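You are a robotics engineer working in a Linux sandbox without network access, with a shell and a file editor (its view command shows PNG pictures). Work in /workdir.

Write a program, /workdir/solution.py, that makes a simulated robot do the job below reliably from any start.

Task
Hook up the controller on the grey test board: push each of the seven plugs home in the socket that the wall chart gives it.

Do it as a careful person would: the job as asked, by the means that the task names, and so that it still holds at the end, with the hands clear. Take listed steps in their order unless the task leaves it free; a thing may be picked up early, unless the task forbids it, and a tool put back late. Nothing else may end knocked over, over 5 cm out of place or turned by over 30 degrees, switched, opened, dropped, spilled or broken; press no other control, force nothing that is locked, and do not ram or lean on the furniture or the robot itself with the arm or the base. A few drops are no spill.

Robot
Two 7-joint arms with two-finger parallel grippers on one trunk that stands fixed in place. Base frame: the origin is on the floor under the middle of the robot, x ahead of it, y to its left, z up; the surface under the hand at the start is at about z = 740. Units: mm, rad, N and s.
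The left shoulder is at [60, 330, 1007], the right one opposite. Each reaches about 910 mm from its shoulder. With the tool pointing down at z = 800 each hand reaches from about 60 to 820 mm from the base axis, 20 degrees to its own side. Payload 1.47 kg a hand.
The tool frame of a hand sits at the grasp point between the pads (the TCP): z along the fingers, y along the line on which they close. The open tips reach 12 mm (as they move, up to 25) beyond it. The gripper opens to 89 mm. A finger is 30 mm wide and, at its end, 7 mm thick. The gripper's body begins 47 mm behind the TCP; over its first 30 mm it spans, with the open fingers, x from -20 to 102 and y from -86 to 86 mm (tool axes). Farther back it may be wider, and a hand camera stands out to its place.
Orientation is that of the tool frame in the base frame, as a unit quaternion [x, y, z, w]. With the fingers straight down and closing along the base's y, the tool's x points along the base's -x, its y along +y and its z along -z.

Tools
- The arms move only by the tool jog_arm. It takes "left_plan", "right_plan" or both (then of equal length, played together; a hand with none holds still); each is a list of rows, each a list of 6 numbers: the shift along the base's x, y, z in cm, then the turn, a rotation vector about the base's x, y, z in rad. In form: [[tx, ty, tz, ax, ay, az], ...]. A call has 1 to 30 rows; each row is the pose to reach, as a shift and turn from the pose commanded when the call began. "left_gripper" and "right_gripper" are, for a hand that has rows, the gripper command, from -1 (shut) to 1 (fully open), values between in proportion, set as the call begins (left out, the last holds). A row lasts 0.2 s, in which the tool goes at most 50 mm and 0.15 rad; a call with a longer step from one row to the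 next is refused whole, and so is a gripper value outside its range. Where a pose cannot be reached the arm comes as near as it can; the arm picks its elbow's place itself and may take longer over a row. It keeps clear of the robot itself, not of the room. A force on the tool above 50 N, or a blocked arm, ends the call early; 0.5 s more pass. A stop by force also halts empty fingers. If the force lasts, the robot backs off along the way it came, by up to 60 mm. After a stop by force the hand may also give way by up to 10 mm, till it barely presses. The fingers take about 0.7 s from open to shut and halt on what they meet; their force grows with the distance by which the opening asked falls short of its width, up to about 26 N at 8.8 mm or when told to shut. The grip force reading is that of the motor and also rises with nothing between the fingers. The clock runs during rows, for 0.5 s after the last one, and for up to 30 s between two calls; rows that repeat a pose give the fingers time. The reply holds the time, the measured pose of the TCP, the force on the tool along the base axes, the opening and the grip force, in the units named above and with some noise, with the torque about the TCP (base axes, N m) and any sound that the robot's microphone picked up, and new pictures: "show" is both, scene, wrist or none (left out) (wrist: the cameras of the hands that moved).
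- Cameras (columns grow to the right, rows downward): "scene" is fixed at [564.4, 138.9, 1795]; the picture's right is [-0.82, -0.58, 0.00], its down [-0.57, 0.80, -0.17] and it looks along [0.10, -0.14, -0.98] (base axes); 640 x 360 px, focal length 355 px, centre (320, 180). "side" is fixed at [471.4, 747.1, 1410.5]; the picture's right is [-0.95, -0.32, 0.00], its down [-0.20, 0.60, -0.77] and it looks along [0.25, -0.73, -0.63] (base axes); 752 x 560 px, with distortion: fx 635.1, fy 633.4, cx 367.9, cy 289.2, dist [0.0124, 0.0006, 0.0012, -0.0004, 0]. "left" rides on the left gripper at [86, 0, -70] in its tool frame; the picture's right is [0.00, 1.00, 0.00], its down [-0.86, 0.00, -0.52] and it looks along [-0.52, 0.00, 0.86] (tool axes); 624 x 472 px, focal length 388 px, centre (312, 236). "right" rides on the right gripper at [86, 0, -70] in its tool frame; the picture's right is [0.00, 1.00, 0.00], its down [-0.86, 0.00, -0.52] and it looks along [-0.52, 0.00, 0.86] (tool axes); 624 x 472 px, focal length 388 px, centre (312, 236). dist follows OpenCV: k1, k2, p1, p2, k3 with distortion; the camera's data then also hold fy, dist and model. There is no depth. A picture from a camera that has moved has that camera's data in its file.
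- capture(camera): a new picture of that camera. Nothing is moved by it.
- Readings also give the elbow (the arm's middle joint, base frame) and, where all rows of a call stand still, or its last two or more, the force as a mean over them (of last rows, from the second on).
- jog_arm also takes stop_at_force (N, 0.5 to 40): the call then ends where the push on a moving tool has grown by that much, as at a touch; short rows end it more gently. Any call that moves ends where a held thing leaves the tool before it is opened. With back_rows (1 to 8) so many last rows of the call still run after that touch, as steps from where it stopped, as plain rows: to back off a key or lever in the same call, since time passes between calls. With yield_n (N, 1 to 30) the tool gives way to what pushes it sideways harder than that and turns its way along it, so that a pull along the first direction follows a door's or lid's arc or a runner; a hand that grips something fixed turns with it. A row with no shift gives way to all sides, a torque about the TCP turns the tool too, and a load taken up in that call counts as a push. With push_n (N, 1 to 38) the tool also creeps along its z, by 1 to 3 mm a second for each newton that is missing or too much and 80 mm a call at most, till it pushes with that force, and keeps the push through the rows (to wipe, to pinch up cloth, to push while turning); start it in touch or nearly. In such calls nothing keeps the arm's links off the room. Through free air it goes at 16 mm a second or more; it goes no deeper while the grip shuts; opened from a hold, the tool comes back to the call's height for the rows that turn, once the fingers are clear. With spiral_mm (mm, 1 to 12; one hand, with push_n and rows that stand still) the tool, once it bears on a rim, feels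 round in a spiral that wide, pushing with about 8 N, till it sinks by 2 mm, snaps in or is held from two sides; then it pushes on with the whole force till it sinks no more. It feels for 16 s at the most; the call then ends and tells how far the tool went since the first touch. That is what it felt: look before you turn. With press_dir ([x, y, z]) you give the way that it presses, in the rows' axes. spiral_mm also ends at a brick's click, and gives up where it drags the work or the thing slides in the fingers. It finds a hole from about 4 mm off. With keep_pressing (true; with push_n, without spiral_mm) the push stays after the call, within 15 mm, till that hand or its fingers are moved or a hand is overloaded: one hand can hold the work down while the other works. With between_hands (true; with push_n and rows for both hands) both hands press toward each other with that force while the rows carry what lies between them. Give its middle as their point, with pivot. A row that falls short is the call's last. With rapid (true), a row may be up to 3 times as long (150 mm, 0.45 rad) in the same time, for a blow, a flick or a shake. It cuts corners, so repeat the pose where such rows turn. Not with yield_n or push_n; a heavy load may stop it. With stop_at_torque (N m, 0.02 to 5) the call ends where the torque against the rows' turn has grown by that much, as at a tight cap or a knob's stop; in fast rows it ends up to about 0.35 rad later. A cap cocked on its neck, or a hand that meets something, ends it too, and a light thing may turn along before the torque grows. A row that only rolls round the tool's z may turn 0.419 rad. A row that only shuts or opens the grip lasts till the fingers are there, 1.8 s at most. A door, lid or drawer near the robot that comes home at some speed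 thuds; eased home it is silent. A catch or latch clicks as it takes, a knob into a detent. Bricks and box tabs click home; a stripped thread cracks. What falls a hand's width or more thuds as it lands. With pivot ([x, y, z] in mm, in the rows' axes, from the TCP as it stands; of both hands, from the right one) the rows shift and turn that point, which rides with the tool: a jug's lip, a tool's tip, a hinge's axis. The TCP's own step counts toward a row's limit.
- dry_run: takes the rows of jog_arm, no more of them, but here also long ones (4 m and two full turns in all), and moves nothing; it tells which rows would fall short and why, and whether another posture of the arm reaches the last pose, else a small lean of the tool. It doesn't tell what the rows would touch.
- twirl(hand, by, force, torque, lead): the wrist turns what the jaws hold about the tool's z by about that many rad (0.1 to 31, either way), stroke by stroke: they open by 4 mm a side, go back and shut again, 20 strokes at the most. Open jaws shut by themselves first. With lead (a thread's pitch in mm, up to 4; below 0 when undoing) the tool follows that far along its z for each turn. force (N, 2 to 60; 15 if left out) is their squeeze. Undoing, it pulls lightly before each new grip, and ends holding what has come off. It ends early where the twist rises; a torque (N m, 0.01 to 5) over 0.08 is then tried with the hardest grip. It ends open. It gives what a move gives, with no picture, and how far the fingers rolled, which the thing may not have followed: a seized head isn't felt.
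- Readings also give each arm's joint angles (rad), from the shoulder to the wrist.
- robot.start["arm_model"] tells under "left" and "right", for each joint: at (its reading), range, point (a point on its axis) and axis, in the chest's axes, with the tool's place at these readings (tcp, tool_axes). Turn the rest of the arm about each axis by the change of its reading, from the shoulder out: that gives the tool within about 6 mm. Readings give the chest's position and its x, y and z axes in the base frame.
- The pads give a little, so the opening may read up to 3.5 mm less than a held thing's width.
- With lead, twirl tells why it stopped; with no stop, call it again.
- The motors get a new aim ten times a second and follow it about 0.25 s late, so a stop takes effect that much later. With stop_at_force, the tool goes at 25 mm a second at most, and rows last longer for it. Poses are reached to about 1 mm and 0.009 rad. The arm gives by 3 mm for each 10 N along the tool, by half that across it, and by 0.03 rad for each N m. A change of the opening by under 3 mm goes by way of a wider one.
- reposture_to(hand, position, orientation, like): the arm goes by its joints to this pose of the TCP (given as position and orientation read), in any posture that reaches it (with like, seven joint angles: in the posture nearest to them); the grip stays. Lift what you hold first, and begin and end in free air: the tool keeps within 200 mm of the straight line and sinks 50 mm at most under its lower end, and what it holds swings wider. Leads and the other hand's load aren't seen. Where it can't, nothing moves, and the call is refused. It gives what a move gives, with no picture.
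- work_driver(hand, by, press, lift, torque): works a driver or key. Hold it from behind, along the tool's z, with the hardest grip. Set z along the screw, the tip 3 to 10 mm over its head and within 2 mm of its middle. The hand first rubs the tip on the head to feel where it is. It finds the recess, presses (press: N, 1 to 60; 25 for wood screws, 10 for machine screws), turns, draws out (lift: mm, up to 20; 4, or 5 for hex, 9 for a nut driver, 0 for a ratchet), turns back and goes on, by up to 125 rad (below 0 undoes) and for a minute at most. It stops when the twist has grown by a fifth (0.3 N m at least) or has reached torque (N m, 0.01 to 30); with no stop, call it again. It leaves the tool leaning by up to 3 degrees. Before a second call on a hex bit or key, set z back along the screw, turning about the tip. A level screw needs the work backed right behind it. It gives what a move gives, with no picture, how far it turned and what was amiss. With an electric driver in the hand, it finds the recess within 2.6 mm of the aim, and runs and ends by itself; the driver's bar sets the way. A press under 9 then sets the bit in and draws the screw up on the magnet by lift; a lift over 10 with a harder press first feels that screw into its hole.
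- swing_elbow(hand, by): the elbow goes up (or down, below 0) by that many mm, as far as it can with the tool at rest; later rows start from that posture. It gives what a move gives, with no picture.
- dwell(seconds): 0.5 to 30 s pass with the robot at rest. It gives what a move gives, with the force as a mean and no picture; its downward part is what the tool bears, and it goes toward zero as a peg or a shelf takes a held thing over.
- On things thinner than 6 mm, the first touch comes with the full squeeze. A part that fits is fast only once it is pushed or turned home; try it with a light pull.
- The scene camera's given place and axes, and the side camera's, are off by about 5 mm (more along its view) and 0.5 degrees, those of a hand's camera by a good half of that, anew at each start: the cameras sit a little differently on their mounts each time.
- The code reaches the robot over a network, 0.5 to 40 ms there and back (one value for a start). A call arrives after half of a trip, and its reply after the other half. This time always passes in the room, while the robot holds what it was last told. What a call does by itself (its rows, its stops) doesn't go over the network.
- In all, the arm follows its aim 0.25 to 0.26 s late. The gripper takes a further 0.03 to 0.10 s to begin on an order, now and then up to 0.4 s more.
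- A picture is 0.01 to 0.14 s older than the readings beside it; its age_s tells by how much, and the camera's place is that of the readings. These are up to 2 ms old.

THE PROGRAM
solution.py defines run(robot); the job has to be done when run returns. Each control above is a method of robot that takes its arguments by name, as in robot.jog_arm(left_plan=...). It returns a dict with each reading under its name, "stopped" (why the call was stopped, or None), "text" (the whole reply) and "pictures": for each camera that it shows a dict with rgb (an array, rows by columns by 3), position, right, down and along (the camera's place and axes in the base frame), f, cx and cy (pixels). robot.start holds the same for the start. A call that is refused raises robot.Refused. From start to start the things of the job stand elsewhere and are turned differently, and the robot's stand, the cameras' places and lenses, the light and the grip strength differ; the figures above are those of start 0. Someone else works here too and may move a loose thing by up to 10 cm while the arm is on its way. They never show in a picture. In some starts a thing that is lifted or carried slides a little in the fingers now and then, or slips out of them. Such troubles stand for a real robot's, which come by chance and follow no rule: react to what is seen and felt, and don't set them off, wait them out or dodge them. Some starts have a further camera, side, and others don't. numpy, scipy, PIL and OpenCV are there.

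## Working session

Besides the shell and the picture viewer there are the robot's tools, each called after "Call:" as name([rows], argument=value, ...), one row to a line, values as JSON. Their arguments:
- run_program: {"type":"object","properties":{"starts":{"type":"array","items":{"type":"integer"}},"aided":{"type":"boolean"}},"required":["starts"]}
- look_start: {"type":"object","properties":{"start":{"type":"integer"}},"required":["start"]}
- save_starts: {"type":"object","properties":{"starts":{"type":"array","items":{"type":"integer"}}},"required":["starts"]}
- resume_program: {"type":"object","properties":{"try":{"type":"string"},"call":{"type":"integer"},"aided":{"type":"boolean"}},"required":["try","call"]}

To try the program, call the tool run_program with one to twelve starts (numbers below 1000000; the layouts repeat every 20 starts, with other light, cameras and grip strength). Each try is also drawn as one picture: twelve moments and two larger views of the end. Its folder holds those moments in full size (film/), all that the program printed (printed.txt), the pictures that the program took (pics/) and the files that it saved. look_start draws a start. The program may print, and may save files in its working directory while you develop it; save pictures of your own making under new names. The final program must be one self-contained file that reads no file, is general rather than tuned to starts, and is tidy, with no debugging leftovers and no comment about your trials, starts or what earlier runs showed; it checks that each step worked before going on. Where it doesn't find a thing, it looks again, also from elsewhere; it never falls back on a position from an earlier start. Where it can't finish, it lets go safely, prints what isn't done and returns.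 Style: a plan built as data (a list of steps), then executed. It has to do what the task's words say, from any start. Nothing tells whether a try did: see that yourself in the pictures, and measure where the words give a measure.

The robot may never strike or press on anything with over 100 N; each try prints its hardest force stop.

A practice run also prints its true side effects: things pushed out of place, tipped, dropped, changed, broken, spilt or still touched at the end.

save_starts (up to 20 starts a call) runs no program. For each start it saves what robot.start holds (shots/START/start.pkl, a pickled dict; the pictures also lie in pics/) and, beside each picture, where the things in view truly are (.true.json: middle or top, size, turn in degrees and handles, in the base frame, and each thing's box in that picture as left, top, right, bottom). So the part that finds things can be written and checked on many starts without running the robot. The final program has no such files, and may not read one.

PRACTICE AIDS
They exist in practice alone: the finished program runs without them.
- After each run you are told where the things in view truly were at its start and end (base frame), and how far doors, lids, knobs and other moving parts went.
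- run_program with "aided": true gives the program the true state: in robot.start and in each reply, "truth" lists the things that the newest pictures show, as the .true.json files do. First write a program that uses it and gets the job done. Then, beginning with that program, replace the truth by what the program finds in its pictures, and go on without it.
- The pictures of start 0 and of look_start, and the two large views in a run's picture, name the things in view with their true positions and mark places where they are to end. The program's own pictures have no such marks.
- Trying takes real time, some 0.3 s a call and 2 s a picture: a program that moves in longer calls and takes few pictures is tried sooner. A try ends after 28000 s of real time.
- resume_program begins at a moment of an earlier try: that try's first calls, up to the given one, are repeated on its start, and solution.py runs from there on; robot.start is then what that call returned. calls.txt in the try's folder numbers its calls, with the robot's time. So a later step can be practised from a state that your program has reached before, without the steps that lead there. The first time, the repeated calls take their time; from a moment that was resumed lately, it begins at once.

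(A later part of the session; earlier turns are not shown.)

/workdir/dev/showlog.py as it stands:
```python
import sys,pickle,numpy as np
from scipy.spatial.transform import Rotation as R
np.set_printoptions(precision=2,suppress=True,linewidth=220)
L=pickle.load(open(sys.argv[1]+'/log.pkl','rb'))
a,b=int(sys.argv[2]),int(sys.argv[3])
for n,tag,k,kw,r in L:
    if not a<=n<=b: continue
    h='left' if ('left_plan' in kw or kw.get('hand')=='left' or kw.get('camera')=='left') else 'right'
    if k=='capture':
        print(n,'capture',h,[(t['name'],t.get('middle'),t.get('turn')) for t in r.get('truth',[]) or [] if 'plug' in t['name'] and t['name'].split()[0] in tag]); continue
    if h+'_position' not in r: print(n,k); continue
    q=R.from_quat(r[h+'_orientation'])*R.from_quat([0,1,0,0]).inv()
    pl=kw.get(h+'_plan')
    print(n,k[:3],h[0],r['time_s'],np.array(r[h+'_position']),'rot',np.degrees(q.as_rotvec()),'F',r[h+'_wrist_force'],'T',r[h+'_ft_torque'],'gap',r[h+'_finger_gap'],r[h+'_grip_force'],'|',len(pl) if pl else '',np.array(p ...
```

Call:
run_program(starts=[1,4,6,13], aided=true)

```text
start 1: the program ran to its end; ended at 388 s after 235 calls; force stops 0; side effects: none; picture: runs/008_start1/film.png
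truly, at the start (base frame, mm): red lead middle [627.0, 236.0, 749.0]; red lead plug middle [613.0, 215.0, 751.0], turned -79.0 degrees; yellow lead middle [562.0, 210.0, 751.0]; yellow lead plug middle [630.0, 143.0, 751.0], turned -92.0 degrees; green lead middle [521.0, 184.0, 750.0]; green lead plug middle [614.0, 80.0, 750.0], turned -101.0 degrees; purple lead middle [509.0, -96.0, 750.0]; purple lead plug middle [598.0, 31.0, 750.0], turned -78.0 degrees; blue lead middle [539.0, -128.0, 747.0]; blue lead plug middle [582.0, -16.0, 750.0], turned -79.0 degrees; orange lead middle [586.0, -139.0, 752.0]; orange lead plug middle [616.0, -54.0, 750.0], turned -100.0 degrees; black lead middle [664.0, -161.0, 751.0]; black lead plug middle [660.0, -129.0, 750.0], turned -86.0 degrees; lithium cell middle [533.0, -377.0, 775.0], turned -90.0 degrees; lithium cell middle [599.0, -377.0, 775.0], turned -90.0 degrees
truly, at the end (base frame, mm): red lead middle [652.0, 190.0, 756.0]; red lead plug middle [687.0, 132.0, 766.0], turned -88.0 degrees; yellow lead middle [598.0, 169.0, 755.0]; yellow lead plug middle [689.0, 86.0, 765.0], turned -90.0 degrees; green lead middle [554.0, 211.0, 757.0]; green lead plug middle [689.0, 178.0, 765.0], turned -90.0 degrees; purple lead middle [554.0, -98.0, 755.0]; purple lead plug middle [687.0, -6.0, 766.0], turned -90.0 degrees; blue lead middle [579.0, -144.0, 752.0]; blue lead plug middle [689.0, -98.0, 765.0], turned -90.0 degrees; orange lead middle [636.0, -86.0, 762.0]; orange lead plug middle [689.0, 40.0, 765.0], turned -90.0 degrees; black lead middle [674.0, -111.0, 754.0]; black lead plug middle [689.0, -52.0, 765.0], turned -90.0 degrees; yellow nut driver middle [558.0, 463.0, 809.0], turned -90.0 degrees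; lithium cell middle [533.0, -377.0, 775.0], turned -90.0 degrees
d [-9.96  0.   22.07] tipz 2.5
    sight 143 [-0.54 -0.68 -0.  ]
      STOP 146 stopped in row 3 (right hand): it sank and bears again, or is held from two sides; the commanded pose is now the measured one
the right hand did not get there (stopped in row 3 (right hand): it sank and bears again, or is held from two sides; the commanded pose is now the measured one); looking again
    survey 154 home ['bla', 'gre', 'red', 'yel'] unl {} blu(-116,-56,11) ora(-124,-99,1) pur(-100,-9,12)
154 t=256.0 set_aside:purple:[-125, 0, 0]
    grip 156 (-11, 2.8) [-100.13   -8.47   12.15]
    held 160 right gap 13.9 in_hand [-11.68   0.    22.5 ] tipz 3.2
    survey 171 home ['bla', 'gre', 'red', 'yel'] unl {} blu(-115,-57,11) ora(-123,-99,1) pur(-122,1,12)
171 t=278.7 plug_in:orange:4
    grip 177 (-8, 2.8) [-125.62  -99.16    2.04]
    held 181 left gap 14.1 in_hand [-7.39  0.   19.88] tipz 0.5
    sight 184 [ 0.81 -0.6  -0.  ]
      STOP 187 stopped in row 3 (left hand): it sank and bears again, or is held from two sides; the commanded pose is now the measured one
the left hand did not get there (stopped in row 3 (left hand): it sank and bears again, or is held from two sides; the commanded pose is now the measured one); looking again
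    survey 193 home ['bla', 'gre', 'ora', 'red', 'yel'] unl {} blu(-119,-56,11) pur(-125,1,12)
193 t=313.6 plug_in:blue:7
    grip 199 (-11, 2.8) [-116.74  -56.35   11.21]
    held 203 right gap 14.0 in_hand [-9.6   0.   23.49] tipz 4.2
    sight 206 [ 0.09 -0.59 -0.  ]
      STOP 209 stopped in row 3 (right hand): it sank and bears again, or is held from two sides; the commanded pose is now the measured one
the right hand did not get there (stopped in row 3 (right hand): it sank and bears again, or is held from two sides; the commanded pose is now the measured one); looking again
    survey 215 home ['bla', 'blu', 'gre', 'ora', 'red', 'yel'] unl {} pur(-123,1,13)
215 t=349.6 plug_in:purple:5
    grip 217 (-8, 2.8) [-124.03    0.43   12.52]
    held 221 right gap 14.1 in_hand [-5.53  0.   21.89] tipz 2.6
    sight 224 [ 0.57 -0.52 -0.  ]
      STOP 227 stopped in row 3 (right hand): it sank and bears again, or is held from two sides; the commanded pose is now the measured one
the right hand did not get there (stopped in row 3 (right hand): it sank and bears again, or is held from two sides; the commanded pose is now the measured one); looking again
Cannot go on: the right hand did not get there (out of reach)
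Not plugged in: purple
cpu 28

start 4: the program ran to its end; ended at 306 s after 199 calls; force stops 0; side effects: none; picture: runs/008_start4/film.png
truly, at the start (base frame, mm): red lead middle [626.0, 218.0, 749.0]; red lead plug middle [605.0, 177.0, 751.0], turned -83.0 degrees; yellow lead middle [543.0, 212.0, 751.0]; yellow lead plug middle [579.0, 136.0, 751.0], turned -91.0 degrees; green lead middle [488.0, 194.0, 749.0]; green lead plug middle [555.0, 97.0, 750.0], turned -93.0 degrees; purple lead middle [517.0, -93.0, 750.0]; purple lead plug middle [609.0, 37.0, 750.0], turned -76.0 degrees; blue lead middle [555.0, -124.0, 747.0]; blue lead plug middle [626.0, -29.0, 750.0], turned -88.0 degrees; orange lead middle [571.0, -152.0, 753.0]; orange lead plug middle [569.0, -64.0, 750.0], turned -91.0 degrees; black lead middle [654.0, -139.0, 751.0]; black lead plug middle [627.0, -97.0, 750.0], turned -93.0 degrees; lithium cell middle [533.0, -377.0, 775.0], turned -90.0 degrees; lithium cell middle [599.0, -377.0, 775.0], turned -90.0 degrees
truly, at the end (base frame, mm): red lead middle [652.0, 195.0, 755.0]; red lead plug middle [689.0, 132.0, 766.0], turned -90.0 degrees; yellow lead middle [598.0, 168.0, 757.0]; yellow lead plug middle [689.0, 86.0, 766.0], turned -90.0 degrees; green lead middle [554.0, 211.0, 756.0]; green lead plug middle [689.0, 178.0, 765.0], turned -90.0 degrees; purple lead middle [556.0, -98.0, 756.0]; purple lead plug middle [689.0, -6.0, 766.0], turned -90.0 degrees; blue lead middle [579.0, -144.0, 751.0]; blue lead plug middle [689.0, -98.0, 765.0], turned -90.0 degrees; orange lead middle [637.0, -86.0, 762.0]; orange lead plug middle [689.0, 40.0, 765.0], turned -90.0 degrees; black lead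 middle [673.0, -115.0, 755.0]; black lead plug middle [689.0, -52.0, 766.0], turned -90.0 degrees; yellow nut driver middle [558.0, 463.0, 809.0], turned -90.0 degrees; long nut middle [423.0, 508.0, 747.0], turned -90.0 degrees
 {} bla(-72,-137,-4) blu(-122,-62,11) ora(-130,-104,-1) pur(-89,-4,14)
105 t=161.3 plug_in:black:6
    grip 111 (-11, 2.8) [ -71.48 -137.14   -2.67]
    held 115 right gap 17.3 in_hand [-10.33   0.    22.32] tipz 3.1
    sight 118 [ 0.29 -0.26 -0.  ]
      STOP 121 stopped in row 3 (right hand): it sank and bears again, or is held from two sides; the commanded pose is now the measured one
the right hand did not get there (stopped in row 3 (right hand): it sank and bears again, or is held from two sides; the commanded pose is now the measured one); looking again
    survey 127 home ['bla', 'gre', 'red', 'yel'] unl {} blu(-122,-62,10) ora(-130,-104,-0) pur(-90,-4,13)
127 t=193.0 set_aside:purple:[-125, 0, 0]
    grip 129 (-11, 2.8) [-89.48  -3.78  13.2 ]
    held 133 right gap 14.1 in_hand [-11.12   0.    22.17] tipz 3.0
    survey 140 home ['bla', 'gre', 'red', 'yel'] unl {} blu(-122,-61,13) ora(-130,-105,-0) pur(-123,1,12)
140 t=211.4 plug_in:orange:4
    grip 146 (-11, 2.8) [-129.14 -105.02   -0.77]
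    held 150 left gap 14.1 in_hand [-11.35   0.    21.49] tipz 2.3
    sight 153 [ 0.91 -0.64 -0.  ]
      STOP 156 stopped in row 3 (left hand): it sank and bears again, or is held from two sides; the commanded pose is now the measured one
the left hand did not get there (stopped in row 3 (left hand): it sank and bears again, or is held from two sides; the commanded pose is now the measured one); looking again
    survey 160 home ['bla', 'gre', 'ora', 'red', 'yel'] unl {} blu(-122,-62,12) pur(-124,1,12)
160 t=242.2 plug_in:blue:7
    grip 166 (-8, 2.8) [-121.65  -61.49   12.54]
    held 170 right gap 14.0 in_hand [-7.71  0.   21.81] tipz 2.6
    sight 173 [ 0.19 -0.66 -0.  ]
    push 177 True [2.76 0.04 0.68]  | [9.46 0.24 0.98] snap | [9.26 0.24 0.68] 
    survey 181 home ['bla', 'blu', 'gre', 'ora', 'red', 'yel'] unl {} pur(-121,2,12)
181 t=276.1 plug_in:purple:5
    grip 183 (-8, 2.8) [-123.26    1.59   12.04]
    held 187 right gap 14.1 in_hand [-8.3   0.   22.48] tipz 3.3
    sight 190 [ 0.35 -0.87 -0.  ]
      STOP 193 stopped in row 3 (right hand): it sank and bears again, or is held from two sides; the commanded pose is now the measured one
the right hand did not get there (stopped in row 3 (right hand): it sank and bears again, or is held from two sides; the commanded pose is now the measured one); looking again
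Cannot go on: the right hand did not get there (out of reach)
the right hand did not get there (out of reach)
Not plugged in: purple
cpu 20

start 6: the program ran to its end; ended at 124 s after 79 calls; force stops 0; side effects: none; picture: runs/008_start6/film.png
truly, at the start (base frame, mm): red lead middle [622.0, 117.0, 749.0]; red lead plug middle [579.0, 74.0, 751.0], turned -89.0 degrees; yellow lead middle [553.0, 105.0, 751.0]; yellow lead plug middle [604.0, 27.0, 751.0], turned -91.0 degrees; green lead middle [488.0, 93.0, 749.0]; green lead plug middle [553.0, -12.0, 750.0], turned -99.0 degrees; purple lead middle [526.0, -186.0, 750.0]; purple lead plug middle [618.0, -59.0, 750.0], turned -89.0 degrees; blue lead middle [552.0, -222.0, 747.0]; blue lead plug middle [613.0, -109.0, 750.0], turned -79.0 degrees; orange lead middle [587.0, -258.0, 752.0]; orange lead plug middle [632.0, -199.0, 750.0], turned -102.0 degrees; black lead middle [655.0, -264.0, 751.0]; black lead plug middle [626.0, -244.0, 750.0], turned -86.0 degrees; yellow nut driver middle [558.0, 363.0, 809.0], turned -90.0 degrees; lithium cell middle [533.0, -477.0, 775.0], turned -90.0 degrees
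truly, at the end (base frame, mm): red lead middle [653.0, 102.0, 757.0]; red lead plug middle [688.0, 32.0, 766.0], turned -90.0 degrees; yellow lead middle [530.0, 130.0, 751.0]; yellow lead plug middle [530.0, 35.0, 751.0], turned -120.0 degrees; green lead middle [488.0, 93.0, 749.0]; green lead plug middle [553.0, -12.0, 750.0], turned -99.0 degrees; purple lead middle [526.0, -186.0, 750.0]; purple lead plug middle [618.0, -59.0, 750.0], turned -89.0 degrees; blue lead middle [552.0, -222.0, 747.0]; blue lead plug middle [613.0, -109.0, 750.0], turned -79.0 degrees; orange lead middle [587.0, -258.0, 752.0]; orange lead plug middle [632.0, -199.0, 750.0], turned -102.0 degrees; black lead middle [655.0, -264.0, 751.0]; black lead plug middle [626.0, -244.0, 750.0], turned -86.0 degrees; lithium cell middle [533.0, -477.0, 775.0], turned -90.0 degrees; lithium cell middle [599.0, -477.0, 775.0], turned -90.0 degrees
0 t=0.0 find_sockets:None
6 t=7.3 read_chart:None
10 t=14.9 calibrate:left
     left [698.87 -58.22 763.9 ] -0.15 [ 3.93  1.23 -1.3 ]
26 t=39.8 calibrate:right
     right [698.64 -58.97 763.79] 0.17 [ 0.64  1.44 -0.62]
42 t=63.7 survey:None
    survey 44 home [] unl {} bla(-71,-184,4) blu(-85,-49,10) gre(-145,49,-7) ora(-66,-139,-12) pur(-80,1,1) red(-119,135,1) yel(-94,87,-2)
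    PLAN set_aside:yellow:[-175, 100, 0] plug_in:red:2 plug_in:green:1 plug_in:yellow:3 set_aside:orange:[-125, -175, 0] plug_in:blue:7 plug_in:purple:5 plug_in:black:6 plug_in:orange:4
44 t=66.0 set_aside:yellow:[-175, 100, 0]
    grip 46 (-11, 2.8) [-94.87  87.17  -1.35]
    held 50 right gap 22.0 in_hand [-10.94   0.    20.48] tipz 2.1
    survey 57 home [] unl {} bla(-71,-184,4) blu(-85,-49,9) gre(-145,49,-7) ora(-66,-140,-12) pur(-80,1,1) red(-119,134,1) yel(-168,95,-30)
    PLAN plug_in:red:2 plug_in:green:1 plug_in:yellow:3 set_aside:orange:[-125, -175, 0] plug_in:blue:7 plug_in:purple:5 plug_in:black:6 plug_in:orange:4
57 t=86.2 plug_in:red:2
    grip 63 (-11, 2.8) [-118.81  135.54    1.11]
    held 67 left gap 21.8 in_hand [-10.88   0.    21.62] tipz 3.3
    sight 70 [-0.44 -1.39 -0.  ]
      STOP 73 stopped in row 3 (left hand): it sank and bears again, or is held from two sides; the commanded pose is now the measured one
the left hand did not get there (stopped in row 3 (left hand): it sank and bears again, or is held from two sides; the commanded pose is now the measured one); looking again
Cannot go on: the left hand did not get there (out of reach)
the left hand did not get there (out of reach)
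Not plugged in: green, red, yellow, orange, purple, black, blue
cpu 15

start 13: the program ran to its end; ended at 347 s after 215 calls; force stops 0; side effects: none; picture: runs/008_start13/film.png
truly, at the start (base frame, mm): red lead middle [635.0, 236.0, 749.0]; red lead plug middle [640.0, 206.0, 751.0], turned -85.0 degrees; yellow lead middle [565.0, 215.0, 751.0]; yellow lead plug middle [639.0, 151.0, 751.0], turned -95.0 degrees; green lead middle [504.0, 197.0, 750.0]; green lead plug middle [595.0, 102.0, 750.0], turned -105.0 degrees; purple lead middle [510.0, -97.0, 750.0]; purple lead plug middle [602.0, 21.0, 750.0], turned -83.0 degrees; blue lead middle [535.0, -126.0, 747.0]; blue lead plug middle [564.0, -13.0, 750.0], turned -90.0 degrees; orange lead middle [572.0, -157.0, 752.0]; orange lead plug middle [580.0, -71.0, 750.0], turned -87.0 degrees; black lead middle [648.0, -160.0, 751.0]; black lead plug middle [602.0, -133.0, 750.0], turned -82.0 degrees; lithium cell middle [533.0, -377.0, 775.0], turned -90.0 degrees; lithium cell middle [599.0, -377.0, 775.0], turned -90.0 degrees
truly, at the end (base frame, mm): red lead middle [642.0, 201.0, 749.0]; red lead plug middle [659.0, 167.0, 751.0], turned -69.0 degrees; yellow lead middle [598.0, 168.0, 758.0]; yellow lead plug middle [689.0, 86.0, 766.0], turned -90.0 degrees; green lead middle [485.0, 199.0, 749.0]; green lead plug middle [550.0, 89.0, 750.0], turned -111.0 degrees; purple lead middle [555.0, -98.0, 755.0]; purple lead plug middle [689.0, -6.0, 765.0], turned -90.0 degrees; blue lead middle [578.0, -150.0, 751.0]; blue lead plug middle [689.0, -98.0, 765.0], turned -90.0 degrees; orange lead middle [635.0, -85.0, 760.0]; orange lead plug middle [689.0, 40.0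, 765.0], turned -90.0 degrees; black lead middle [675.0, -120.0, 757.0]; black lead plug middle [689.0, -52.0, 766.0], turned -90.0 degrees; yellow nut driver middle [558.0, 463.0, 809.0], turned -90.0 degrees; red shaft cap middle [358.0, 518.0, 746.0], turned -90.0 degrees
119 False [ 3.43 -0.46 -1.48]  | [13.73 -0.76 -1.28] snap | [13.33 -0.56 -1.58] 
      heard 120 pop
    push 123 False [3.13 0.04 0.12]  | [ 3.63 -0.56 -0.88]  | [-1.67  0.94 -0.98] 
the orange plug would not go into socket 4; looking again
    survey 131 home ['yel'] unl {} bla(-82,-158,-11) blu(-135,-54,-1) gre(-148,49,-21) ora(-118,-111,3) pur(-125,-11,7) red(-39,127,21)
    PLAN plug_in:black:6 plug_in:orange:4 plug_in:blue:7 plug_in:purple:5 plug_in:red:2 plug_in:green:1
131 t=212.0 plug_in:black:6
    grip 137 (-11, 2.8) [ -80.77 -158.67   -9.9 ]
    held 141 right gap 17.4 in_hand [-10.76   0.    24.07] tipz 4.2
    sight 144 [-0.   -0.25  0.  ]
      STOP 147 stopped in row 3 (right hand): it sank and bears again, or is held from two sides; the commanded pose is now the measured one
the right hand did not get there (stopped in row 3 (right hand): it sank and bears again, or is held from two sides; the commanded pose is now the measured one); looking again
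    survey 151 home ['bla', 'yel'] unl {} blu(-134,-54,-0) gre(-148,49,-21) ora(-118,-111,3) pur(-125,-11,7) red(-39,127,21)
151 t=246.3 plug_in:orange:4
    grip 157 (-8, 2.8) [-117.54 -111.02    3.41]
    held 161 left gap 14.1 in_hand [-8.14  0.   22.99] tipz 3.6
    sight 164 [-0.5  -0.82 -0.  ]
    push 168 True [3.05 0.2  0.22]  | [11.35 -0.1   0.42] snap | [11.05 -0.1   0.12] 
    survey 172 home ['bla', 'ora', 'yel'] unl {} blu(-135,-53,-2) gre(-149,50,-20) pur(-126,-11,6) red(-40,128,22)
172 t=280.3 plug_in:blue:7
    grip 178 (-11, 2.8) [-134.    -53.55    0.48]
    held 182 right gap 13.8 in_hand [-10.22   0.    22.08] tipz 2.6
    sight 185 [ 0.26 -0.72 -0.  ]
    push 189 True [ 2.8  -0.01  0.82]  | [ 9.9  -0.01  1.02] snap | [ 9.6  -0.01  0.82] 
    survey 197 home ['bla', 'blu', 'ora', 'yel'] unl {} gre(-148,49,-21) pur(-125,-11,8) red(-39,127,21)
197 t=319.6 plug_in:purple:5
    grip 199 (-8, 2.8) [-124.78  -10.98    7.8 ]
    held 203 right gap 13.9 in_hand [-8.08  0.   22.08] tipz 2.6
    sight 206 [ 0.35 -0.36 -0.  ]
      STOP 209 stopped in row 3 (right hand): it sank and bears again, or is held from two sides; the commanded pose is now the measured one
the right hand did not get there (stopped in row 3 (right hand): it sank and bears again, or is held from two sides; the commanded pose is now the measured one); looking again
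Cannot go on: the right hand did not get there (out of reach)
the right hand did not get there (out of reach)
Not plugged in: green, red, purple
cpu 24
```

```bash
cd /workdir; for s in 1 4 13; do echo == $s; cut -c1-230 runs/008_start$s/printed.txt | grep -v "did not get there (stopped in row 3" | sed 's/stopped in row 3 (.* hand): //; s/; the commanded pose.*//' | head -75; done
```

```text
== 1
0 t=0.0 find_sockets:None
6 t=9.6 read_chart:None
10 t=17.2 calibrate:left
     left [698.69  40.89 763.8 ] -0.24 [ 2.73 -0.89 -0.02]
22 t=33.4 calibrate:right
38 t=58.2 calibrate:right
     right [700.13  40.89 763.91] 0.07 [1.37 1.1  4.14]
50 t=75.6 survey:None
    survey 52 home [] unl {} bla(-38,-169,4) blu(-116,-56,10) gre(-84,40,-9) ora(-82,-94,-9) pur(-101,-9,12) red(-86,175,12) yel(-68,103,-1)
    PLAN set_aside:yellow:[-125, 88, 0] plug_in:red:2 plug_in:green:1 plug_in:yellow:3 set_aside:orange:[-125, -162, 0] plug_in:black:6 plug_in:blue:7 plug_in:purple:5 plug_in:orange:4
52 t=78.0 set_aside:yellow:[-125, 88, 0]
    grip 58 (-11, 2.8) [-68.93 102.5   -2.28]
    held 62 left gap 22.1 in_hand [-9.91  0.   20.68] tipz 2.3
    survey 69 home [] unl {} bla(-40,-169,2) blu(-118,-57,9) gre(-85,40,-10) ora(-84,-93,-10) pur(-102,-9,12) red(-86,175,13) yel(-121,87,-26)
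    PLAN plug_in:red:2 plug_in:green:1 plug_in:yellow:3 set_aside:orange:[-125, -100, 0] plug_in:black:6 set_aside:purple:[-125, 0, 0] plug_in:orange:4 plug_in:blue:7 plug_in:purple:5
69 t=105.2 plug_in:red:2
    grip 71 (-11, 2.8) [-86.86 174.33  12.23]
    held 75 left gap 23.4 in_hand [-11.72   0.    22.07] tipz 3.3
    sight 78 [-0.63 -0.7  -0.  ]
      STOP 81 it sank and bears again, or is held from two sides
    survey 85 home ['red'] unl {} bla(-40,-170,1) blu(-118,-57,9) gre(-85,40,-10) ora(-84,-94,-10) pur(-102,-9,12) yel(-121,87,-26)
85 t=141.4 plug_in:green:1
    grip 87 (-11, 2.8) [-85.33  39.24 -10.77]
    held 91 left gap 13.8 in_hand [-10.76   0.    21.12] tipz 1.7
    sight 94 [ 0.1  -0.41 -0.  ]
      STOP 97 it sank and bears again, or is held from two sides
    survey 101 home ['gre', 'red'] unl {} bla(-40,-169,3) blu(-118,-57,9) ora(-84,-93,-10) pur(-102,-9,12) yel(-121,86,-26)
101 t=167.8 plug_in:yellow:3
    grip 103 (-8, 2.8) [-121.21   86.18  -25.12]
    held 107 left gap 22.1 in_hand [-8.35  0.   20.02] tipz 1.6
    sight 110 [ 0.57 -0.57 -0.  ]
      STOP 113 it sank and bears again, or is held from two sides
    survey 117 home ['gre', 'red', 'yel'] unl {} bla(-40,-170,3) blu(-118,-57,10) ora(-84,-94,-10) pur(-102,-9,12)
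117 t=193.6 set_aside:orange:[-125, -100, 0]
    grip 119 (-11, 2.8) [-83.2  -93.59  -9.52]
    held 123 left gap 14.0 in_hand [-11.36   0.    21.2 ] tipz 1.8
    survey 130 home ['gre', 'red', 'yel'] unl {} bla(-40,-169,3) blu(-118,-57,9) ora(-126,-99,1) pur(-102,-9,12)
130 t=212.5 plug_in:black:6
    grip 136 (-11, 2.8) [ -38.31 -169.86    3.56]
    held 140 right gap 18.0 in_hand [-9.96  0.   22.07] tipz 2.5
    sight 143 [-0.54 -0.68 -0.  ]
      STOP 146 it sank and bears again, or is held from two sides
    survey 154 home ['bla', 'gre', 'red', 'yel'] unl {} blu(-116,-56,11) ora(-124,-99,1) pur(-100,-9,12)
154 t=256.0 set_aside:purple:[-125, 0, 0]
    grip 156 (-11, 2.8) [-100.13   -8.47   12.15]
    held 160 right gap 13.9 in_hand [-11.68   0.    22.5 ] tipz 3.2
    survey 171 home ['bla', 'gre', 'red', 'yel'] unl {} blu(-115,-57,11) ora(-123,-99,1) pur(-122,1,12)
171 t=278.7 plug_in:orange:4
    grip 177 (-8, 2.8) [-125.62  -99.16    2.04]
    held 181 left gap 14.1 in_hand [-7.39  0.   19.88] tipz 0.5
    sight 184 [ 0.81 -0.6  -0.  ]
      STOP 187 it sank and bears again, or is held from two sides
    survey 193 home ['bla', 'gre', 'ora', 'red', 'yel'] unl {} blu(-119,-56,11) pur(-125,1,12)
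193 t=313.6 plug_in:blue:7
    grip 199 (-11, 2.8) [-116.74  -56.35   11.21]
    held 203 right gap 14.0 in_hand [-9.6   0.   23.49] tipz 4.2
    sight 206 [ 0.09 -0.59 -0.  ]
      STOP 209 it sank and bears again, or is held from two sides
    survey 215 home ['bla', 'blu', 'gre', 'ora', 'red', 'yel'] unl {} pur(-123,1,13)
215 t=349.6 plug_in:purple:5
    grip 217 (-8, 2.8) [-124.03    0.43   12.52]
    held 221 right gap 14.1 in_hand [-5.53  0.   21.89] tipz 2.6
    sight 224 [ 0.57 -0.52 -0.  ]
      STOP 227 it sank and bears again, or is held from two sides
Cannot go on: the right hand did not get there (out of reach)
Not plugged in: purple
cpu 28
== 4
0 t=0.0 find_sockets:None
6 t=7.5 read_chart:None
10 t=14.8 calibrate:left
     left [697.61  40.62 764.01] -0.14 [-1.86 -1.98 -2.11]
22 t=32.1 calibrate:right
     right [697.85  40.81 764.  ] -0.03 [ 0.66 -1.19 -0.14]
38 t=56.1 survey:None
    survey 40 home [] unl {} bla(-72,-137,-4) blu(-73,-69,1) gre(-144,57,-1) ora(-130,-104,-1) pur(-90,-4,13) red(-94,137,7) yel(-119,95,-1)
    PLAN plug_in:red:2 plug_in:green:1 plug_in:yellow:3 set_aside:blue:[-125, -62, 0] plug_in:black:6 set_aside:purple:[-125, 0, 0] plug_in:orange:4 plug_in:blue:7 plug_in:purple:5
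40 t=58.2 plug_in:red:2
    grip 46 (-11, 2.8) [-93.94 137.01   6.39]
    held 50 left gap 21.9 in_hand [-11.03   0.    20.22] tipz 2.0
    sight 53 [-0.49 -0.4  -0.  ]
      STOP 56 it sank and bears again, or is held from two sides
    survey 60 home ['red'] unl {} bla(-71,-138,-4) blu(-72,-70,-0) gre(-143,57,-1) ora(-129,-105,-1) pur(-89,-4,13) yel(-118,96,-1)
60 t=90.8 plug_in:green:1
    grip 62 (-11, 2.8) [-143.32   56.22   -2.54]
    held 66 left gap 14.0 in_hand [-10.94   0.    21.45] tipz 2.3
    sight 69 [ 0.31 -0.69 -0.  ]
      STOP 72 it sank and bears again, or is held from two sides
    survey 76 home ['gre', 'red'] unl {} bla(-72,-137,-4) blu(-72,-69,1) ora(-130,-104,-1) pur(-86,-3,14) yel(-119,96,-2)
76 t=116.9 plug_in:yellow:3
    grip 78 (-11, 2.8) [-118.85   95.69   -0.96]
    held 82 left gap 22.0 in_hand [-11.14   0.    20.59] tipz 2.4
    sight 85 [ 0.13 -0.39 -0.  ]
      STOP 88 it sank and bears again, or is held from two sides
    survey 92 home ['gre', 'red', 'yel'] unl {} bla(-73,-137,-4) blu(-73,-69,-1) ora(-130,-104,-1) pur(-90,-4,14)
92 t=142.0 set_aside:blue:[-125, -62, 0]
    grip 94 (-11, 2.8) [-71.83 -69.82   2.06]
    held 98 left gap 13.8 in_hand [-11.03   0.    21.87] tipz 2.7
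    survey 105 home ['gre', 'red', 'yel'] unl {} bla(-72,-137,-4) blu(-122,-62,11) ora(-130,-104,-1) pur(-89,-4,14)
105 t=161.3 plug_in:black:6
    grip 111 (-11, 2.8) [ -71.48 -137.14   -2.67]
    held 115 right gap 17.3 in_hand [-10.33   0.    22.32] tipz 3.1
    sight 118 [ 0.29 -0.26 -0.  ]
      STOP 121 it sank and bears again, or is held from two sides
    survey 127 home ['bla', 'gre', 'red', 'yel'] unl {} blu(-122,-62,10) ora(-130,-104,-0) pur(-90,-4,13)
127 t=193.0 set_aside:purple:[-125, 0, 0]
    grip 129 (-11, 2.8) [-89.48  -3.78  13.2 ]
    held 133 right gap 14.1 in_hand [-11.12   0.    22.17] tipz 3.0
    survey 140 home ['bla', 'gre', 'red', 'yel'] unl {} blu(-122,-61,13) ora(-130,-105,-0) pur(-123,1,12)
140 t=211.4 plug_in:orange:4
    grip 146 (-11, 2.8) [-129.14 -105.02   -0.77]
    held 150 left gap 14.1 in_hand [-11.35   0.    21.49] tipz 2.3
    sight 153 [ 0.91 -0.64 -0.  ]
      STOP 156 it sank and bears again, or is held from two sides
    survey 160 home ['bla', 'gre', 'ora', 'red', 'yel'] unl {} blu(-122,-62,12) pur(-124,1,12)
160 t=242.2 plug_in:blue:7
    grip 166 (-8, 2.8) [-121.65  -61.49   12.54]
    held 170 right gap 14.0 in_hand [-7.71  0.   21.81] tipz 2.6
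    sight 173 [ 0.19 -0.66 -0.  ]
    push 177 True [2.76 0.04 0.68]  | [9.46 0.24 0.98] snap | [9.26 0.24 0.68] 
    survey 181 home ['bla', 'blu', 'gre', 'ora', 'red', 'yel'] unl {} pur(-121,2,12)
181 t=276.1 plug_in:purple:5
    grip 183 (-8, 2.8) [-123.26    1.59   12.04]
    held 187 right gap 14.1 in_hand [-8.3   0.   22.48] tipz 3.3
    sight 190 [ 0.35 -0.87 -0.  ]
      STOP 193 it sank and bears again, or is held from two sides
Cannot go on: the right hand did not get there (out of reach)
the right hand did not get there (out of reach)
Not plugged in: purple
cpu 20
== 13
0 t=0.0 find_sockets:None
6 t=8.1 read_chart:None
10 t=15.4 calibrate:left
     left [698.29  40.95 763.79] -0.14 [ 1.11  2.49 -1.08]
22 t=31.1 calibrate:right
     right [699.08  40.72 763.7 ] -0.01 [-0.01  3.45 -0.22]
38 t=54.2 survey:None
    survey 44 home [] unl {} bla(-96,-173,7) blu(-134,-54,-1) gre(-104,62,-15) ora(-118,-111,3) pur(-96,-19,7) red(-58,166,5) yel(-60,111,-5)
    PLAN set_aside:green:[-150, 50, 0] plug_in:yellow:3 plug_in:red:2 plug_in:green:1 set_aside:purple:[-125, -12, 0] plug_in:orange:4 plug_in:black:6 plug_in:blue:7 plug_in:purple:5
44 t=61.2 set_aside:green:[-150, 50, 0]
    grip 46 (-11, 2.8) [-103.64   62.64  -15.09]
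    held 50 right gap 14.4 in_hand [-11.34   0.    20.77] tipz 1.3
    survey 57 home [] unl {} bla(-96,-173,8) blu(-134,-54,-1) gre(-148,49,-21) ora(-118,-112,-0) pur(-96,-19,7) red(-58,166,6) yel(-60,111,-4)
    PLAN plug_in:yellow:3 plug_in:red:2 plug_in:green:1 set_aside:purple:[-125, -12, 0] plug_in:orange:4 plug_in:black:6 plug_in:blue:7 plug_in:purple:5
57 t=81.0 plug_in:yellow:3
    grip 63 (-11, 2.8) [-60.11 111.63  -4.65]
    held 67 left gap 22.0 in_hand [-11.44   0.    21.31] tipz 2.9
    sight 70 [-0.16 -0.99 -0.  ]
      STOP 73 it sank and bears again, or is held from two sides
    survey 77 home ['yel'] unl {} bla(-97,-172,8) blu(-135,-54,-0) gre(-149,50,-21) ora(-119,-111,3) pur(-97,-18,8) red(-59,167,5)
77 t=113.0 plug_in:red:2
    grip 79 (-11, 2.8) [-58.68 166.53   5.14]
    held 83 left gap 23.2 in_hand [-10.13   0.    22.89] tipz 4.1
      STOP 85 stopped in row 14 (left hand): the held thing left the tool
the left hand did not get there (stopped in row 14 (left hand): the held thing left the tool
    survey 89 home ['yel'] unl {} bla(-97,-172,9) blu(-135,-54,-1) gre(-149,50,-20) ora(-119,-111,3) pur(-97,-18,7) red(-39,127,21)
    PLAN set_aside:purple:[-125, -12, 0] plug_in:orange:4 plug_in:black:6 plug_in:blue:7 plug_in:purple:5 plug_in:red:2 plug_in:green:1
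89 t=132.1 set_aside:purple:[-125, -12, 0]
    grip 91 (-11, 2.8) [-96.25 -18.21   7.34]
    held 95 left gap 14.3 in_hand [-10.63   0.    21.31] tipz 1.9
    survey 102 home ['yel'] unl {} bla(-97,-172,8) blu(-135,-54,-1) gre(-148,50,-21) ora(-119,-111,1) pur(-125,-11,6) red(-39,127,21)
102 t=151.2 plug_in:orange:4
    grip 104 (-11, 2.8) [-115.36 -110.91    3.88]
    held 108 left gap 14.0 in_hand [-11.22   0.    22.79] tipz 3.4
    sight 111 [ 0.   -0.36  0.  ]
    push 115 False [ 3.63 -0.66  1.02]  | [13.73 -0.86  1.22] snap | [13.53 -0.76  0.92] 
      heard 116 pop
    push 119 False [ 3.43 -0.46 -1.48]  | [13.73 -0.76 -1.28] snap | [13.33 -0.56 -1.58] 
      heard 120 pop
    push 123 False [3.13 0.04 0.12]  | [ 3.63 -0.56 -0.88]  | [-1.67  0.94 -0.98] 
the orange plug would not go into socket 4; looking again
    survey 131 home ['yel'] unl {} bla(-82,-158,-11) blu(-135,-54,-1) gre(-148,49,-21) ora(-118,-111,3) pur(-125,-11,7) red(-39,127,21)
    PLAN plug_in:black:6 plug_in:orange:4 plug_in:blue:7 plug_in:purple:5 plug_in:red:2 plug_in:green:1
131 t=212.0 plug_in:black:6
    grip 137 (-11, 2.8) [ -80.77 -158.67   -9.9 ]
    held 141 right gap 17.4 in_hand [-10.76   0.    24.07] tipz 4.2
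    sight 144 [-0.   -0.25  0.  ]
      STOP 147 it sank and bears again, or is held from two sides
    survey 151 home ['bla', 'yel'] unl {} blu(-134,-54,-0) gre(-148,49,-21) ora(-118,-111,3) pur(-125,-11,7) red(-39,127,21)
151 t=246.3 plug_in:orange:4
    grip 157 (-8, 2.8) [-117.54 -111.02    3.41]
    held 161 left gap 14.1 in_hand [-8.14  0.   22.99] tipz 3.6
    sight 164 [-0.5  -0.82 -0.  ]
    push 168 True [3.05 0.2  0.22]  | [11.35 -0.1   0.42] snap | [11.05 -0.1   0.12] 
    survey 172 home ['bla', 'ora', 'yel'] unl {} blu(-135,-53,-2) gre(-149,50,-20) pur(-126,-11,6) red(-40,128,22)
172 t=280.3 plug_in:blue:7
    grip 178 (-11, 2.8) [-134.    -53.55    0.48]
    held 182 right gap 13.8 in_hand [-10.22   0.    22.08] tipz 2.6
    sight 185 [ 0.26 -0.72 -0.  ]
    push 189 True [ 2.8  -0.01  0.82]  | [ 9.9  -0.01  1.02] snap | [ 9.6  -0.01  0.82] 
    survey 197 home ['bla', 'blu', 'ora', 'yel'] unl {} gre(-148,49,-21) pur(-125,-11,8) red(-39,127,21)
197 t=319.6 plug_in:purple:5
    grip 199 (-8, 2.8) [-124.78  -10.98    7.8 ]
    held 203 right gap 13.9 in_hand [-8.08  0.   22.08] tipz 2.6
    sight 206 [ 0.35 -0.36 -0.  ]
      STOP 209 it sank and bears again, or is held from two sides
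Cannot go on: the right hand did not get there (out of reach)
the right hand did not get there (out of reach)
Not plugged in: green, red, purple
cpu 24
```

```bash
cd /workdir && cat > dev/pushes.py <<'E'
import sys,pickle,numpy as np
from scipy.spatial.transform import Rotation as R
np.set_printoptions(precision=1,suppress=True,linewidth=220)
for d in sys.argv[1:]:
    L=pickle.load(open(d+'/log.pkl','rb'))
    for i,(n,tag,k,kw,r) in enumerate(L):
        if k=='jog_arm' and 'push_n' in kw:
            h='left' if 'left_plan' in kw else 'right'
            P=lambda r:np.array(r[h+'_position'])
            went=[l for l in r['text'].split('\n') if 'went since' in l]
            print(d[-12:],n,tag,'before',P(L[i-2][4]),'probe',P(L[i-1][4])-P(L[i-2][4]),'after',P(r)-P(L[i-2][4]),'dt',round(r['time_s']-L[i-1][4]['time_s'],1),'F',r[h+'_wrist_force'],r.get('heard'),went[0][-20:] if went else '', (r['stopped'] or '')[30:70])
E
python3 dev/pushes.py runs/008_start{1,4,6,13}; python3 dev/showlog.py runs/008_start13 108 124;  python3 dev/showlog.py runs/008_start13 79 87; python3 dev/showlog.py runs/008_start1 74 83
```

```text
s/008_start1 81 plug_in:red:2 before [661.7 132.3 785.3] probe [ 6.8 -0.8  1.2] after [19.  -1.6  5.9] dt 12.6 F [-1.8, 0.4, 0.1] snap h: [11.9, -0.7, 4.8] it sank and bears again, or is held from
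s/008_start1 97 plug_in:green:1 before [665.1 178.7 783.7] probe [ 3.6 -0.2  1.7] after [14.5 -0.3  3.3] dt 3.5 F [-2.1, 0.1, -0.2] snap ch: [6.9, -0.1, 1.5] it sank and bears again, or is held from
s/008_start1 113 plug_in:yellow:3 before [666.3  87.3 783. ] probe [ 5.  -0.6  0.7] after [14.3 -1.5  1.4] dt 2.9 F [-0.4, 0.5, 0.4] snap ch: [7.4, -0.3, 0.1] it sank and bears again, or is held from
s/008_start1 146 plug_in:black:6 before [665.5 -52.6 785.1] probe [6.3 0.6 1.5] after [16.7  1.5  2.7] dt 8.4 F [-0.7, -0.5, 0.2] snap ch: [10.2, 0.8, 0.9]  it sank and bears again, or is held fro
s/008_start1 187 plug_in:orange:4 before [666.8  40.7 783.4] probe [ 5.7 -0.3  1.1] after [16.7 -0.5  2.8] dt 3.6 F [-0.5, 0.5, 1.3] snap ch: [7.1, -0.3, 1.4] it sank and bears again, or is held from
s/008_start1 209 plug_in:blue:7 before [665.9 -97.9 787.8] probe [5.2 0.3 0.3] after [16.6  0.7  1.7] dt 3.9 F [-2.3, 0.7, 0.9] snap uch: [7.1, 0.4, 1.1]  it sank and bears again, or is held fro
s/008_start1 227 plug_in:purple:5 before [671.3  -6.2 786.9] probe [ 3.7 -0.2 -1.7] after [12.3  1.   1.1] dt 10.9 F [-3.4, -2.1, 0.5] None uch: [4.5, 0.7, 1.0]  it sank and bears again, or is held fro
s/008_start4 56 plug_in:red:2 before [662.  132.3 784.5] probe [ 5.  -0.6  0.5] after [15.9 -0.4  2.2] dt 3.1 F [-1.5, 0.0, -0.5] snap uch: [9.3, 0.3, 1.4] it sank and bears again, or is held from
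s/008_start4 72 plug_in:green:1 before [662.8 177.4 786.2] probe [5.3 1.  0.1] after [15.9  0.7  1.4] dt 3.4 F [-1.4, 0.4, 0.4] snap ch: [6.9, -0.3, 1.3] it sank and bears again, or is held from
s/008_start4 88 plug_in:yellow:3 before [662.2  86.2 784.9] probe [5.5 0.3 0.6] after [16.2 -0.2  2. ] dt 3.1 F [-0.9, -0.1, -0.7] snap uch: [9.0, 0.0, 1.4] it sank and bears again, or is held from
s/008_start4 121 plug_in:black:6 before [663.  -51.4 786.3] probe [5.1 0.1 0.9] after [16.2  0.3  2.7] dt 2.9 F [-2.5, -1.0, 1.0] snap ch: [9.6, -0.1, 1.8]  it sank and bears again, or is held fro
s/008_start4 156 plug_in:orange:4 before [661.9  40.1 785.8] probe [5.9 0.1 0.8] after [16.8 -0.3  2.4] dt 3.4 F [-0.1, 0.7, 0.7] snap ch: [7.1, -0.1, 1.5] it sank and bears again, or is held from
s/008_start4 193 plug_in:purple:5 before [664.9  -6.1 787.4] probe [ 6.1  0.2 -0.1] after [17.3  1.1  1.4] dt 4.4 F [-3.3, -1.6, 1.2] snap uch: [7.1, 0.9, 1.5]  it sank and bears again, or is held fro
s/008_start6 73 plug_in:red:2 before [662.8  32.1 786.1] probe [7.8 0.3 0.3] after [19.5  0.   2.8] dt 5.6 F [-6.3, 1.4, 0.8] snap ch: [9.7, -0.2, 2.3] it sank and bears again, or is held from
/008_start13 73 plug_in:yellow:3 before [661.6  85.8 786. ] probe [ 7.1  0.  -0.4] after [18.2  0.3  1.7] dt 3.9 F [0.1, 0.2, 0.3] snap ch: [8.6, -0.1, 1.7] it sank and bears again, or is held from
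/008_start13 147 plug_in:black:6 before [665.  -51.6 787.9] probe [ 4.2 -0.7  0.6] after [16.4  0.7  1.8] dt 5.9 F [-0.7, 0.9, -0.7] snap ch: [10.8, 0.9, 1.2]  it sank and bears again, or is held fro
/008_start13 209 plug_in:purple:5 before [665.6  -5.2 785.7] probe [ 6.3 -0.8  1.1] after [18.  -0.2  2.4] dt 3.7 F [-2.9, -0.9, 0.9] snap uch: [7.4, 0.3, 1.3]  it sank and bears again, or is held fro
108 jog l 161.2 [572.6 -71.6 772.6] rot [0.11 0.11 3.9 ] F [-0.1, 0.0, -0.3] T [0.03, -0.02, 0.01] gap 14.0 27.9 | 3 [0. 0. 0.] {'left_gripper': -1.0}  
109 capture left [('orange lead plug', None, None)]
110 jog l 165.4 [645.1  41.1 786.1] rot [ 0.11  0.11 -0.23] F [0.3, 0.6, -0.6] T [-0.02, 0.0, 0.01] gap 14.0 27.8 | 18 [ 73.34 111.99  14.79] {}  
111 capture left [('orange lead plug', None, None)]
112 jog l 167.0 [662.   39.7 787.2] rot [ 0.11  0.11 -0.11] F [-0.4, 0.5, -0.1] T [-0.03, -0.01, 0.0] gap 14.0 27.9 | 5 [16.39 -0.41  0.49] {}  
113 jog l 170.4 [671.7  40.  787.9] rot [ 0.11  0.11 -0.11] F [-0.2, -0.1, -1.0] T [-0.03, -0.02, 0.01] gap 14.0 28.0 | 13 [10.03  0.37 -0.13] {'stop_at_force': 4} stopped in row 13 (left hand): 
114 jog l 173.9 [681.8  39.8 788.1] rot [ 0.23  0.92 -0.11] F [-16.5, 4.0, 6.1] T [0.06, 0.27, 0.08] gap 14.0 27.9 | 15 [17.   -0.04  0.8 ] {'stop_at_force': 22.0}  snap
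115 jog l 176.7 [681.6  39.9 787.8] rot [ 0.11  0.34 -0.11] F [-5.3, 1.8, 3.3] T [0.0, 0.11, 0.05] gap 14.0 27.7 | 11 [-6.    0.01  0.  ] {'stop_at_force': 4}  
116 jog l 178.4 [662.4  40.7 788.8] rot [ 0.    0.   -0.11] F [0.3, 0.1, -0.2] T [-0.01, 0.0, 0.05] gap 14.0 27.9 | 6 [-20.63   0.71   0.88] {}  pop
117 jog l 181.7 [671.5  40.2 788.1] rot [ 0.    0.11 -0.23] F [0.0, -1.6, -1.2] T [-0.01, 0.06, -0.05] gap 14.0 27.9 | 13 [ 9.87 -0.03  0.31] {'stop_at_force': 4}  
118 jog l 185.2 [681.8  39.9 788.3] rot [ 0.23  1.15 -0.23] F [-15.8, 3.0, 2.1] T [0.1, 0.29, 0.07] gap 14.0 28.5 | 15 [17.   -0.04  0.8 ] {'stop_at_force': 22.0}  snap
119 jog l 188.1 [681.4  40.1 788. ] rot [-0.23  0.23 -0.34] F [-2.4, -1.9, -2.6] T [-0.02, 0.11, 0.01] gap 14.0 28.1 | 11 [-6.    0.01  0.  ] {'stop_at_force': 4}  
120 jog l 189.8 [662.1  40.8 784.4] rot [-0.23 -0.23 -0.23] F [-0.6, 0.4, 0.2] T [0.02, 0.03, 0.03] gap 14.0 27.7 | 6 [-21.     0.05  -5.8 ] {}  pop
121 jog l 192.9 [671.2  40.7 784.7] rot [-0.23 -0.23 -0.23] F [0.0, -0.5, -0.4] T [0.01, 0.01, -0.01] gap 14.0 27.5 | 13 [ 9.99 -0.07  0.07] {'stop_at_force': 4}  
122 jog l 195.4 [671.7  40.1 783.7] rot [-0.23  0.8  -0.34] F [-2.1, -0.1, -0.4] T [0.01, 0.04, 0.0] gap 14.0 27.9 | 15 [17.   -0.04  0.8 ] {'stop_at_force': 22.0} stopped in row 10 (left hand): 
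123 jog l 198.2 [666.4  41.6 783.6] rot [ 0.11  0.   -0.23] F [0.1, -1.0, -0.7] T [-0.05, -0.03, 0.02] gap 14.0 27.6 | 11 [-6.    0.01  0.  ] {'stop_at_force': 4}  
124 jog l 199.5 [647.   42.1 787.3] rot [ 0.34 -0.57 -0.23] F [-0.7, 0.1, -0.3] T [0.03, -0.02, -0.01] gap 14.0 28.0 | 4 [-19.63   0.97   2.88] {}  
79 capture left [('red lead plug', None, None)]
80 jog l 117.7 [629.9 202.9 872.9] rot [8.95 0.34 5.05] F [0.3, -0.9, 0.3] T [0.0, -0.01, 0.01] gap 31.6 0.1 | 3 [-20.41  -5.76  -1.25] {'left_gripper': -0.3}  
81 jog l 119.2 [630.2 201.7 808.5] rot [8.95 0.34 4.93] F [0.1, -0.5, 0.4] T [0.03, 0.02, -0.01] gap 31.6 0.1 | 5 [ -0.03  -0.23 -64.24] {}  
82 jog l 122.2 [630.8 202.4 773. ] rot [9.64 0.57 5.4 ] F [1.2, 0.8, -0.8] T [-0.06, -0.02, -0.03] gap 31.6 0.1 | 12 [ -0.15   0.25 -35.14] {'stop_at_force': 4}  
83 jog l 123.6 [630.8 202.  773.3] rot [9.64 0.57 5.4 ] F [1.0, -0.4, 0.3] T [-0.01, -0.01, 0.01] gap 23.2 28.4 | 3 [0. 0. 0.] {'left_gripper': -1.0}  
84 capture left [('red lead plug', None, None)]
85 jog l 127.0 [648.2 132.3 789.2] rot [ 0.23  0.11 -0.11] F [-0.2, -0.3, 0.4] T [0.0, 0.0, -0.01] gap 0.1 22.3 | 14 [ 17.56 -69.24  13.53] {} stopped in row 14 (left hand): 
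86 jog l 128.5 [648.2 132.3 789.1] rot [ 0.23  0.11 -0.11] F [0.9, 0.6, 0.2] T [0.01, 0.06, -0.02] gap 20.6 0.0 | 3 [0. 0. 0.] {'left_gripper': -0.53}  
87 jog l 130.2 [646.6 132.7 888.1] rot [ 0.23  0.11 -0.11] F [-0.2, 0.2, 0.3] T [-0.04, 0.01, -0.01] gap 20.6 0.1 | 5 [ 0.   0.  99.5] {}  
74 jog l 114.7 [602.6 208.4 772.6] rot [ 8.97  1.15 12.3 ] F [-0.4, 0.4, -0.6] T [0.03, -0.03, 0.05] gap 30.7 0.1 | 12 [ -0.66   0.18 -35.13] {'stop_at_force': 4}  
75 jog l 116.1 [602.6 208.4 772.5] rot [ 8.97  1.15 12.3 ] F [-0.2, -0.3, -0.2] T [0.0, -0.05, -0.01] gap 23.4 27.4 | 3 [0. 0. 0.] {'left_gripper': -1.0}  
76 capture left [('red lead plug', None, None)]
77 jog l 119.7 [644.2 133.  786.5] rot [ 0.    0.11 -0.34] F [1.0, 0.4, 1.0] T [0.0, 0.02, 0.03] gap 23.4 27.6 | 15 [ 43.22 -75.84  12.7 ] {}  
78 capture left [('red lead plug', None, None)]
79 jog l 121.3 [661.7 132.3 785.3] rot [ 0.    0.11 -0.34] F [-0.1, -0.3, -0.2] T [-0.01, 0.01, 0.02] gap 23.4 27.9 | 5 [16.23 -0.73  0.05] {}  
80 jog l 124.0 [668.5 131.5 786.5] rot [ 0.    0.   -0.34] F [-1.1, 0.5, 1.9] T [0.03, -0.05, 0.0] gap 23.4 28.3 | 13 [10.01 -0.03  0.35] {'stop_at_force': 4} stopped in row 11 (left hand): 
81 jog l 136.6 [680.7 130.7 791.2] rot [ 3.56  9.64 -0.23] F [-1.8, 0.4, 0.1] T [-0.11, -0.07, 0.03] gap 22.4 27.8 | 3 [0. 0. 0.] {'push_n': 22.0, 'spiral_mm': 4, 'press_dir': [0.9999910703940034, -0.004226006655885873, -0.0]} stopped in row 3 (left hand):  snap
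82 jog l 137.9 [680.7 130.7 791.2] rot [ 3.56  9.64 -0.23] F [-0.8, 0.6, 0.0] T [-0.01, -0.03, 0.01] gap 31.1 0.1 | 3 [0. 0. 0.] {'left_gripper': -0.29}  
83 jog l 139.5 [679.5 131.5 890.2] rot [ 3.79  9.64 -0.11] F [0.1, -0.8, 0.5] T [-0.01, -0.02, 0.0] gap 31.1 0.1 | 5 [ 0.    0.   97.71] {}  
```

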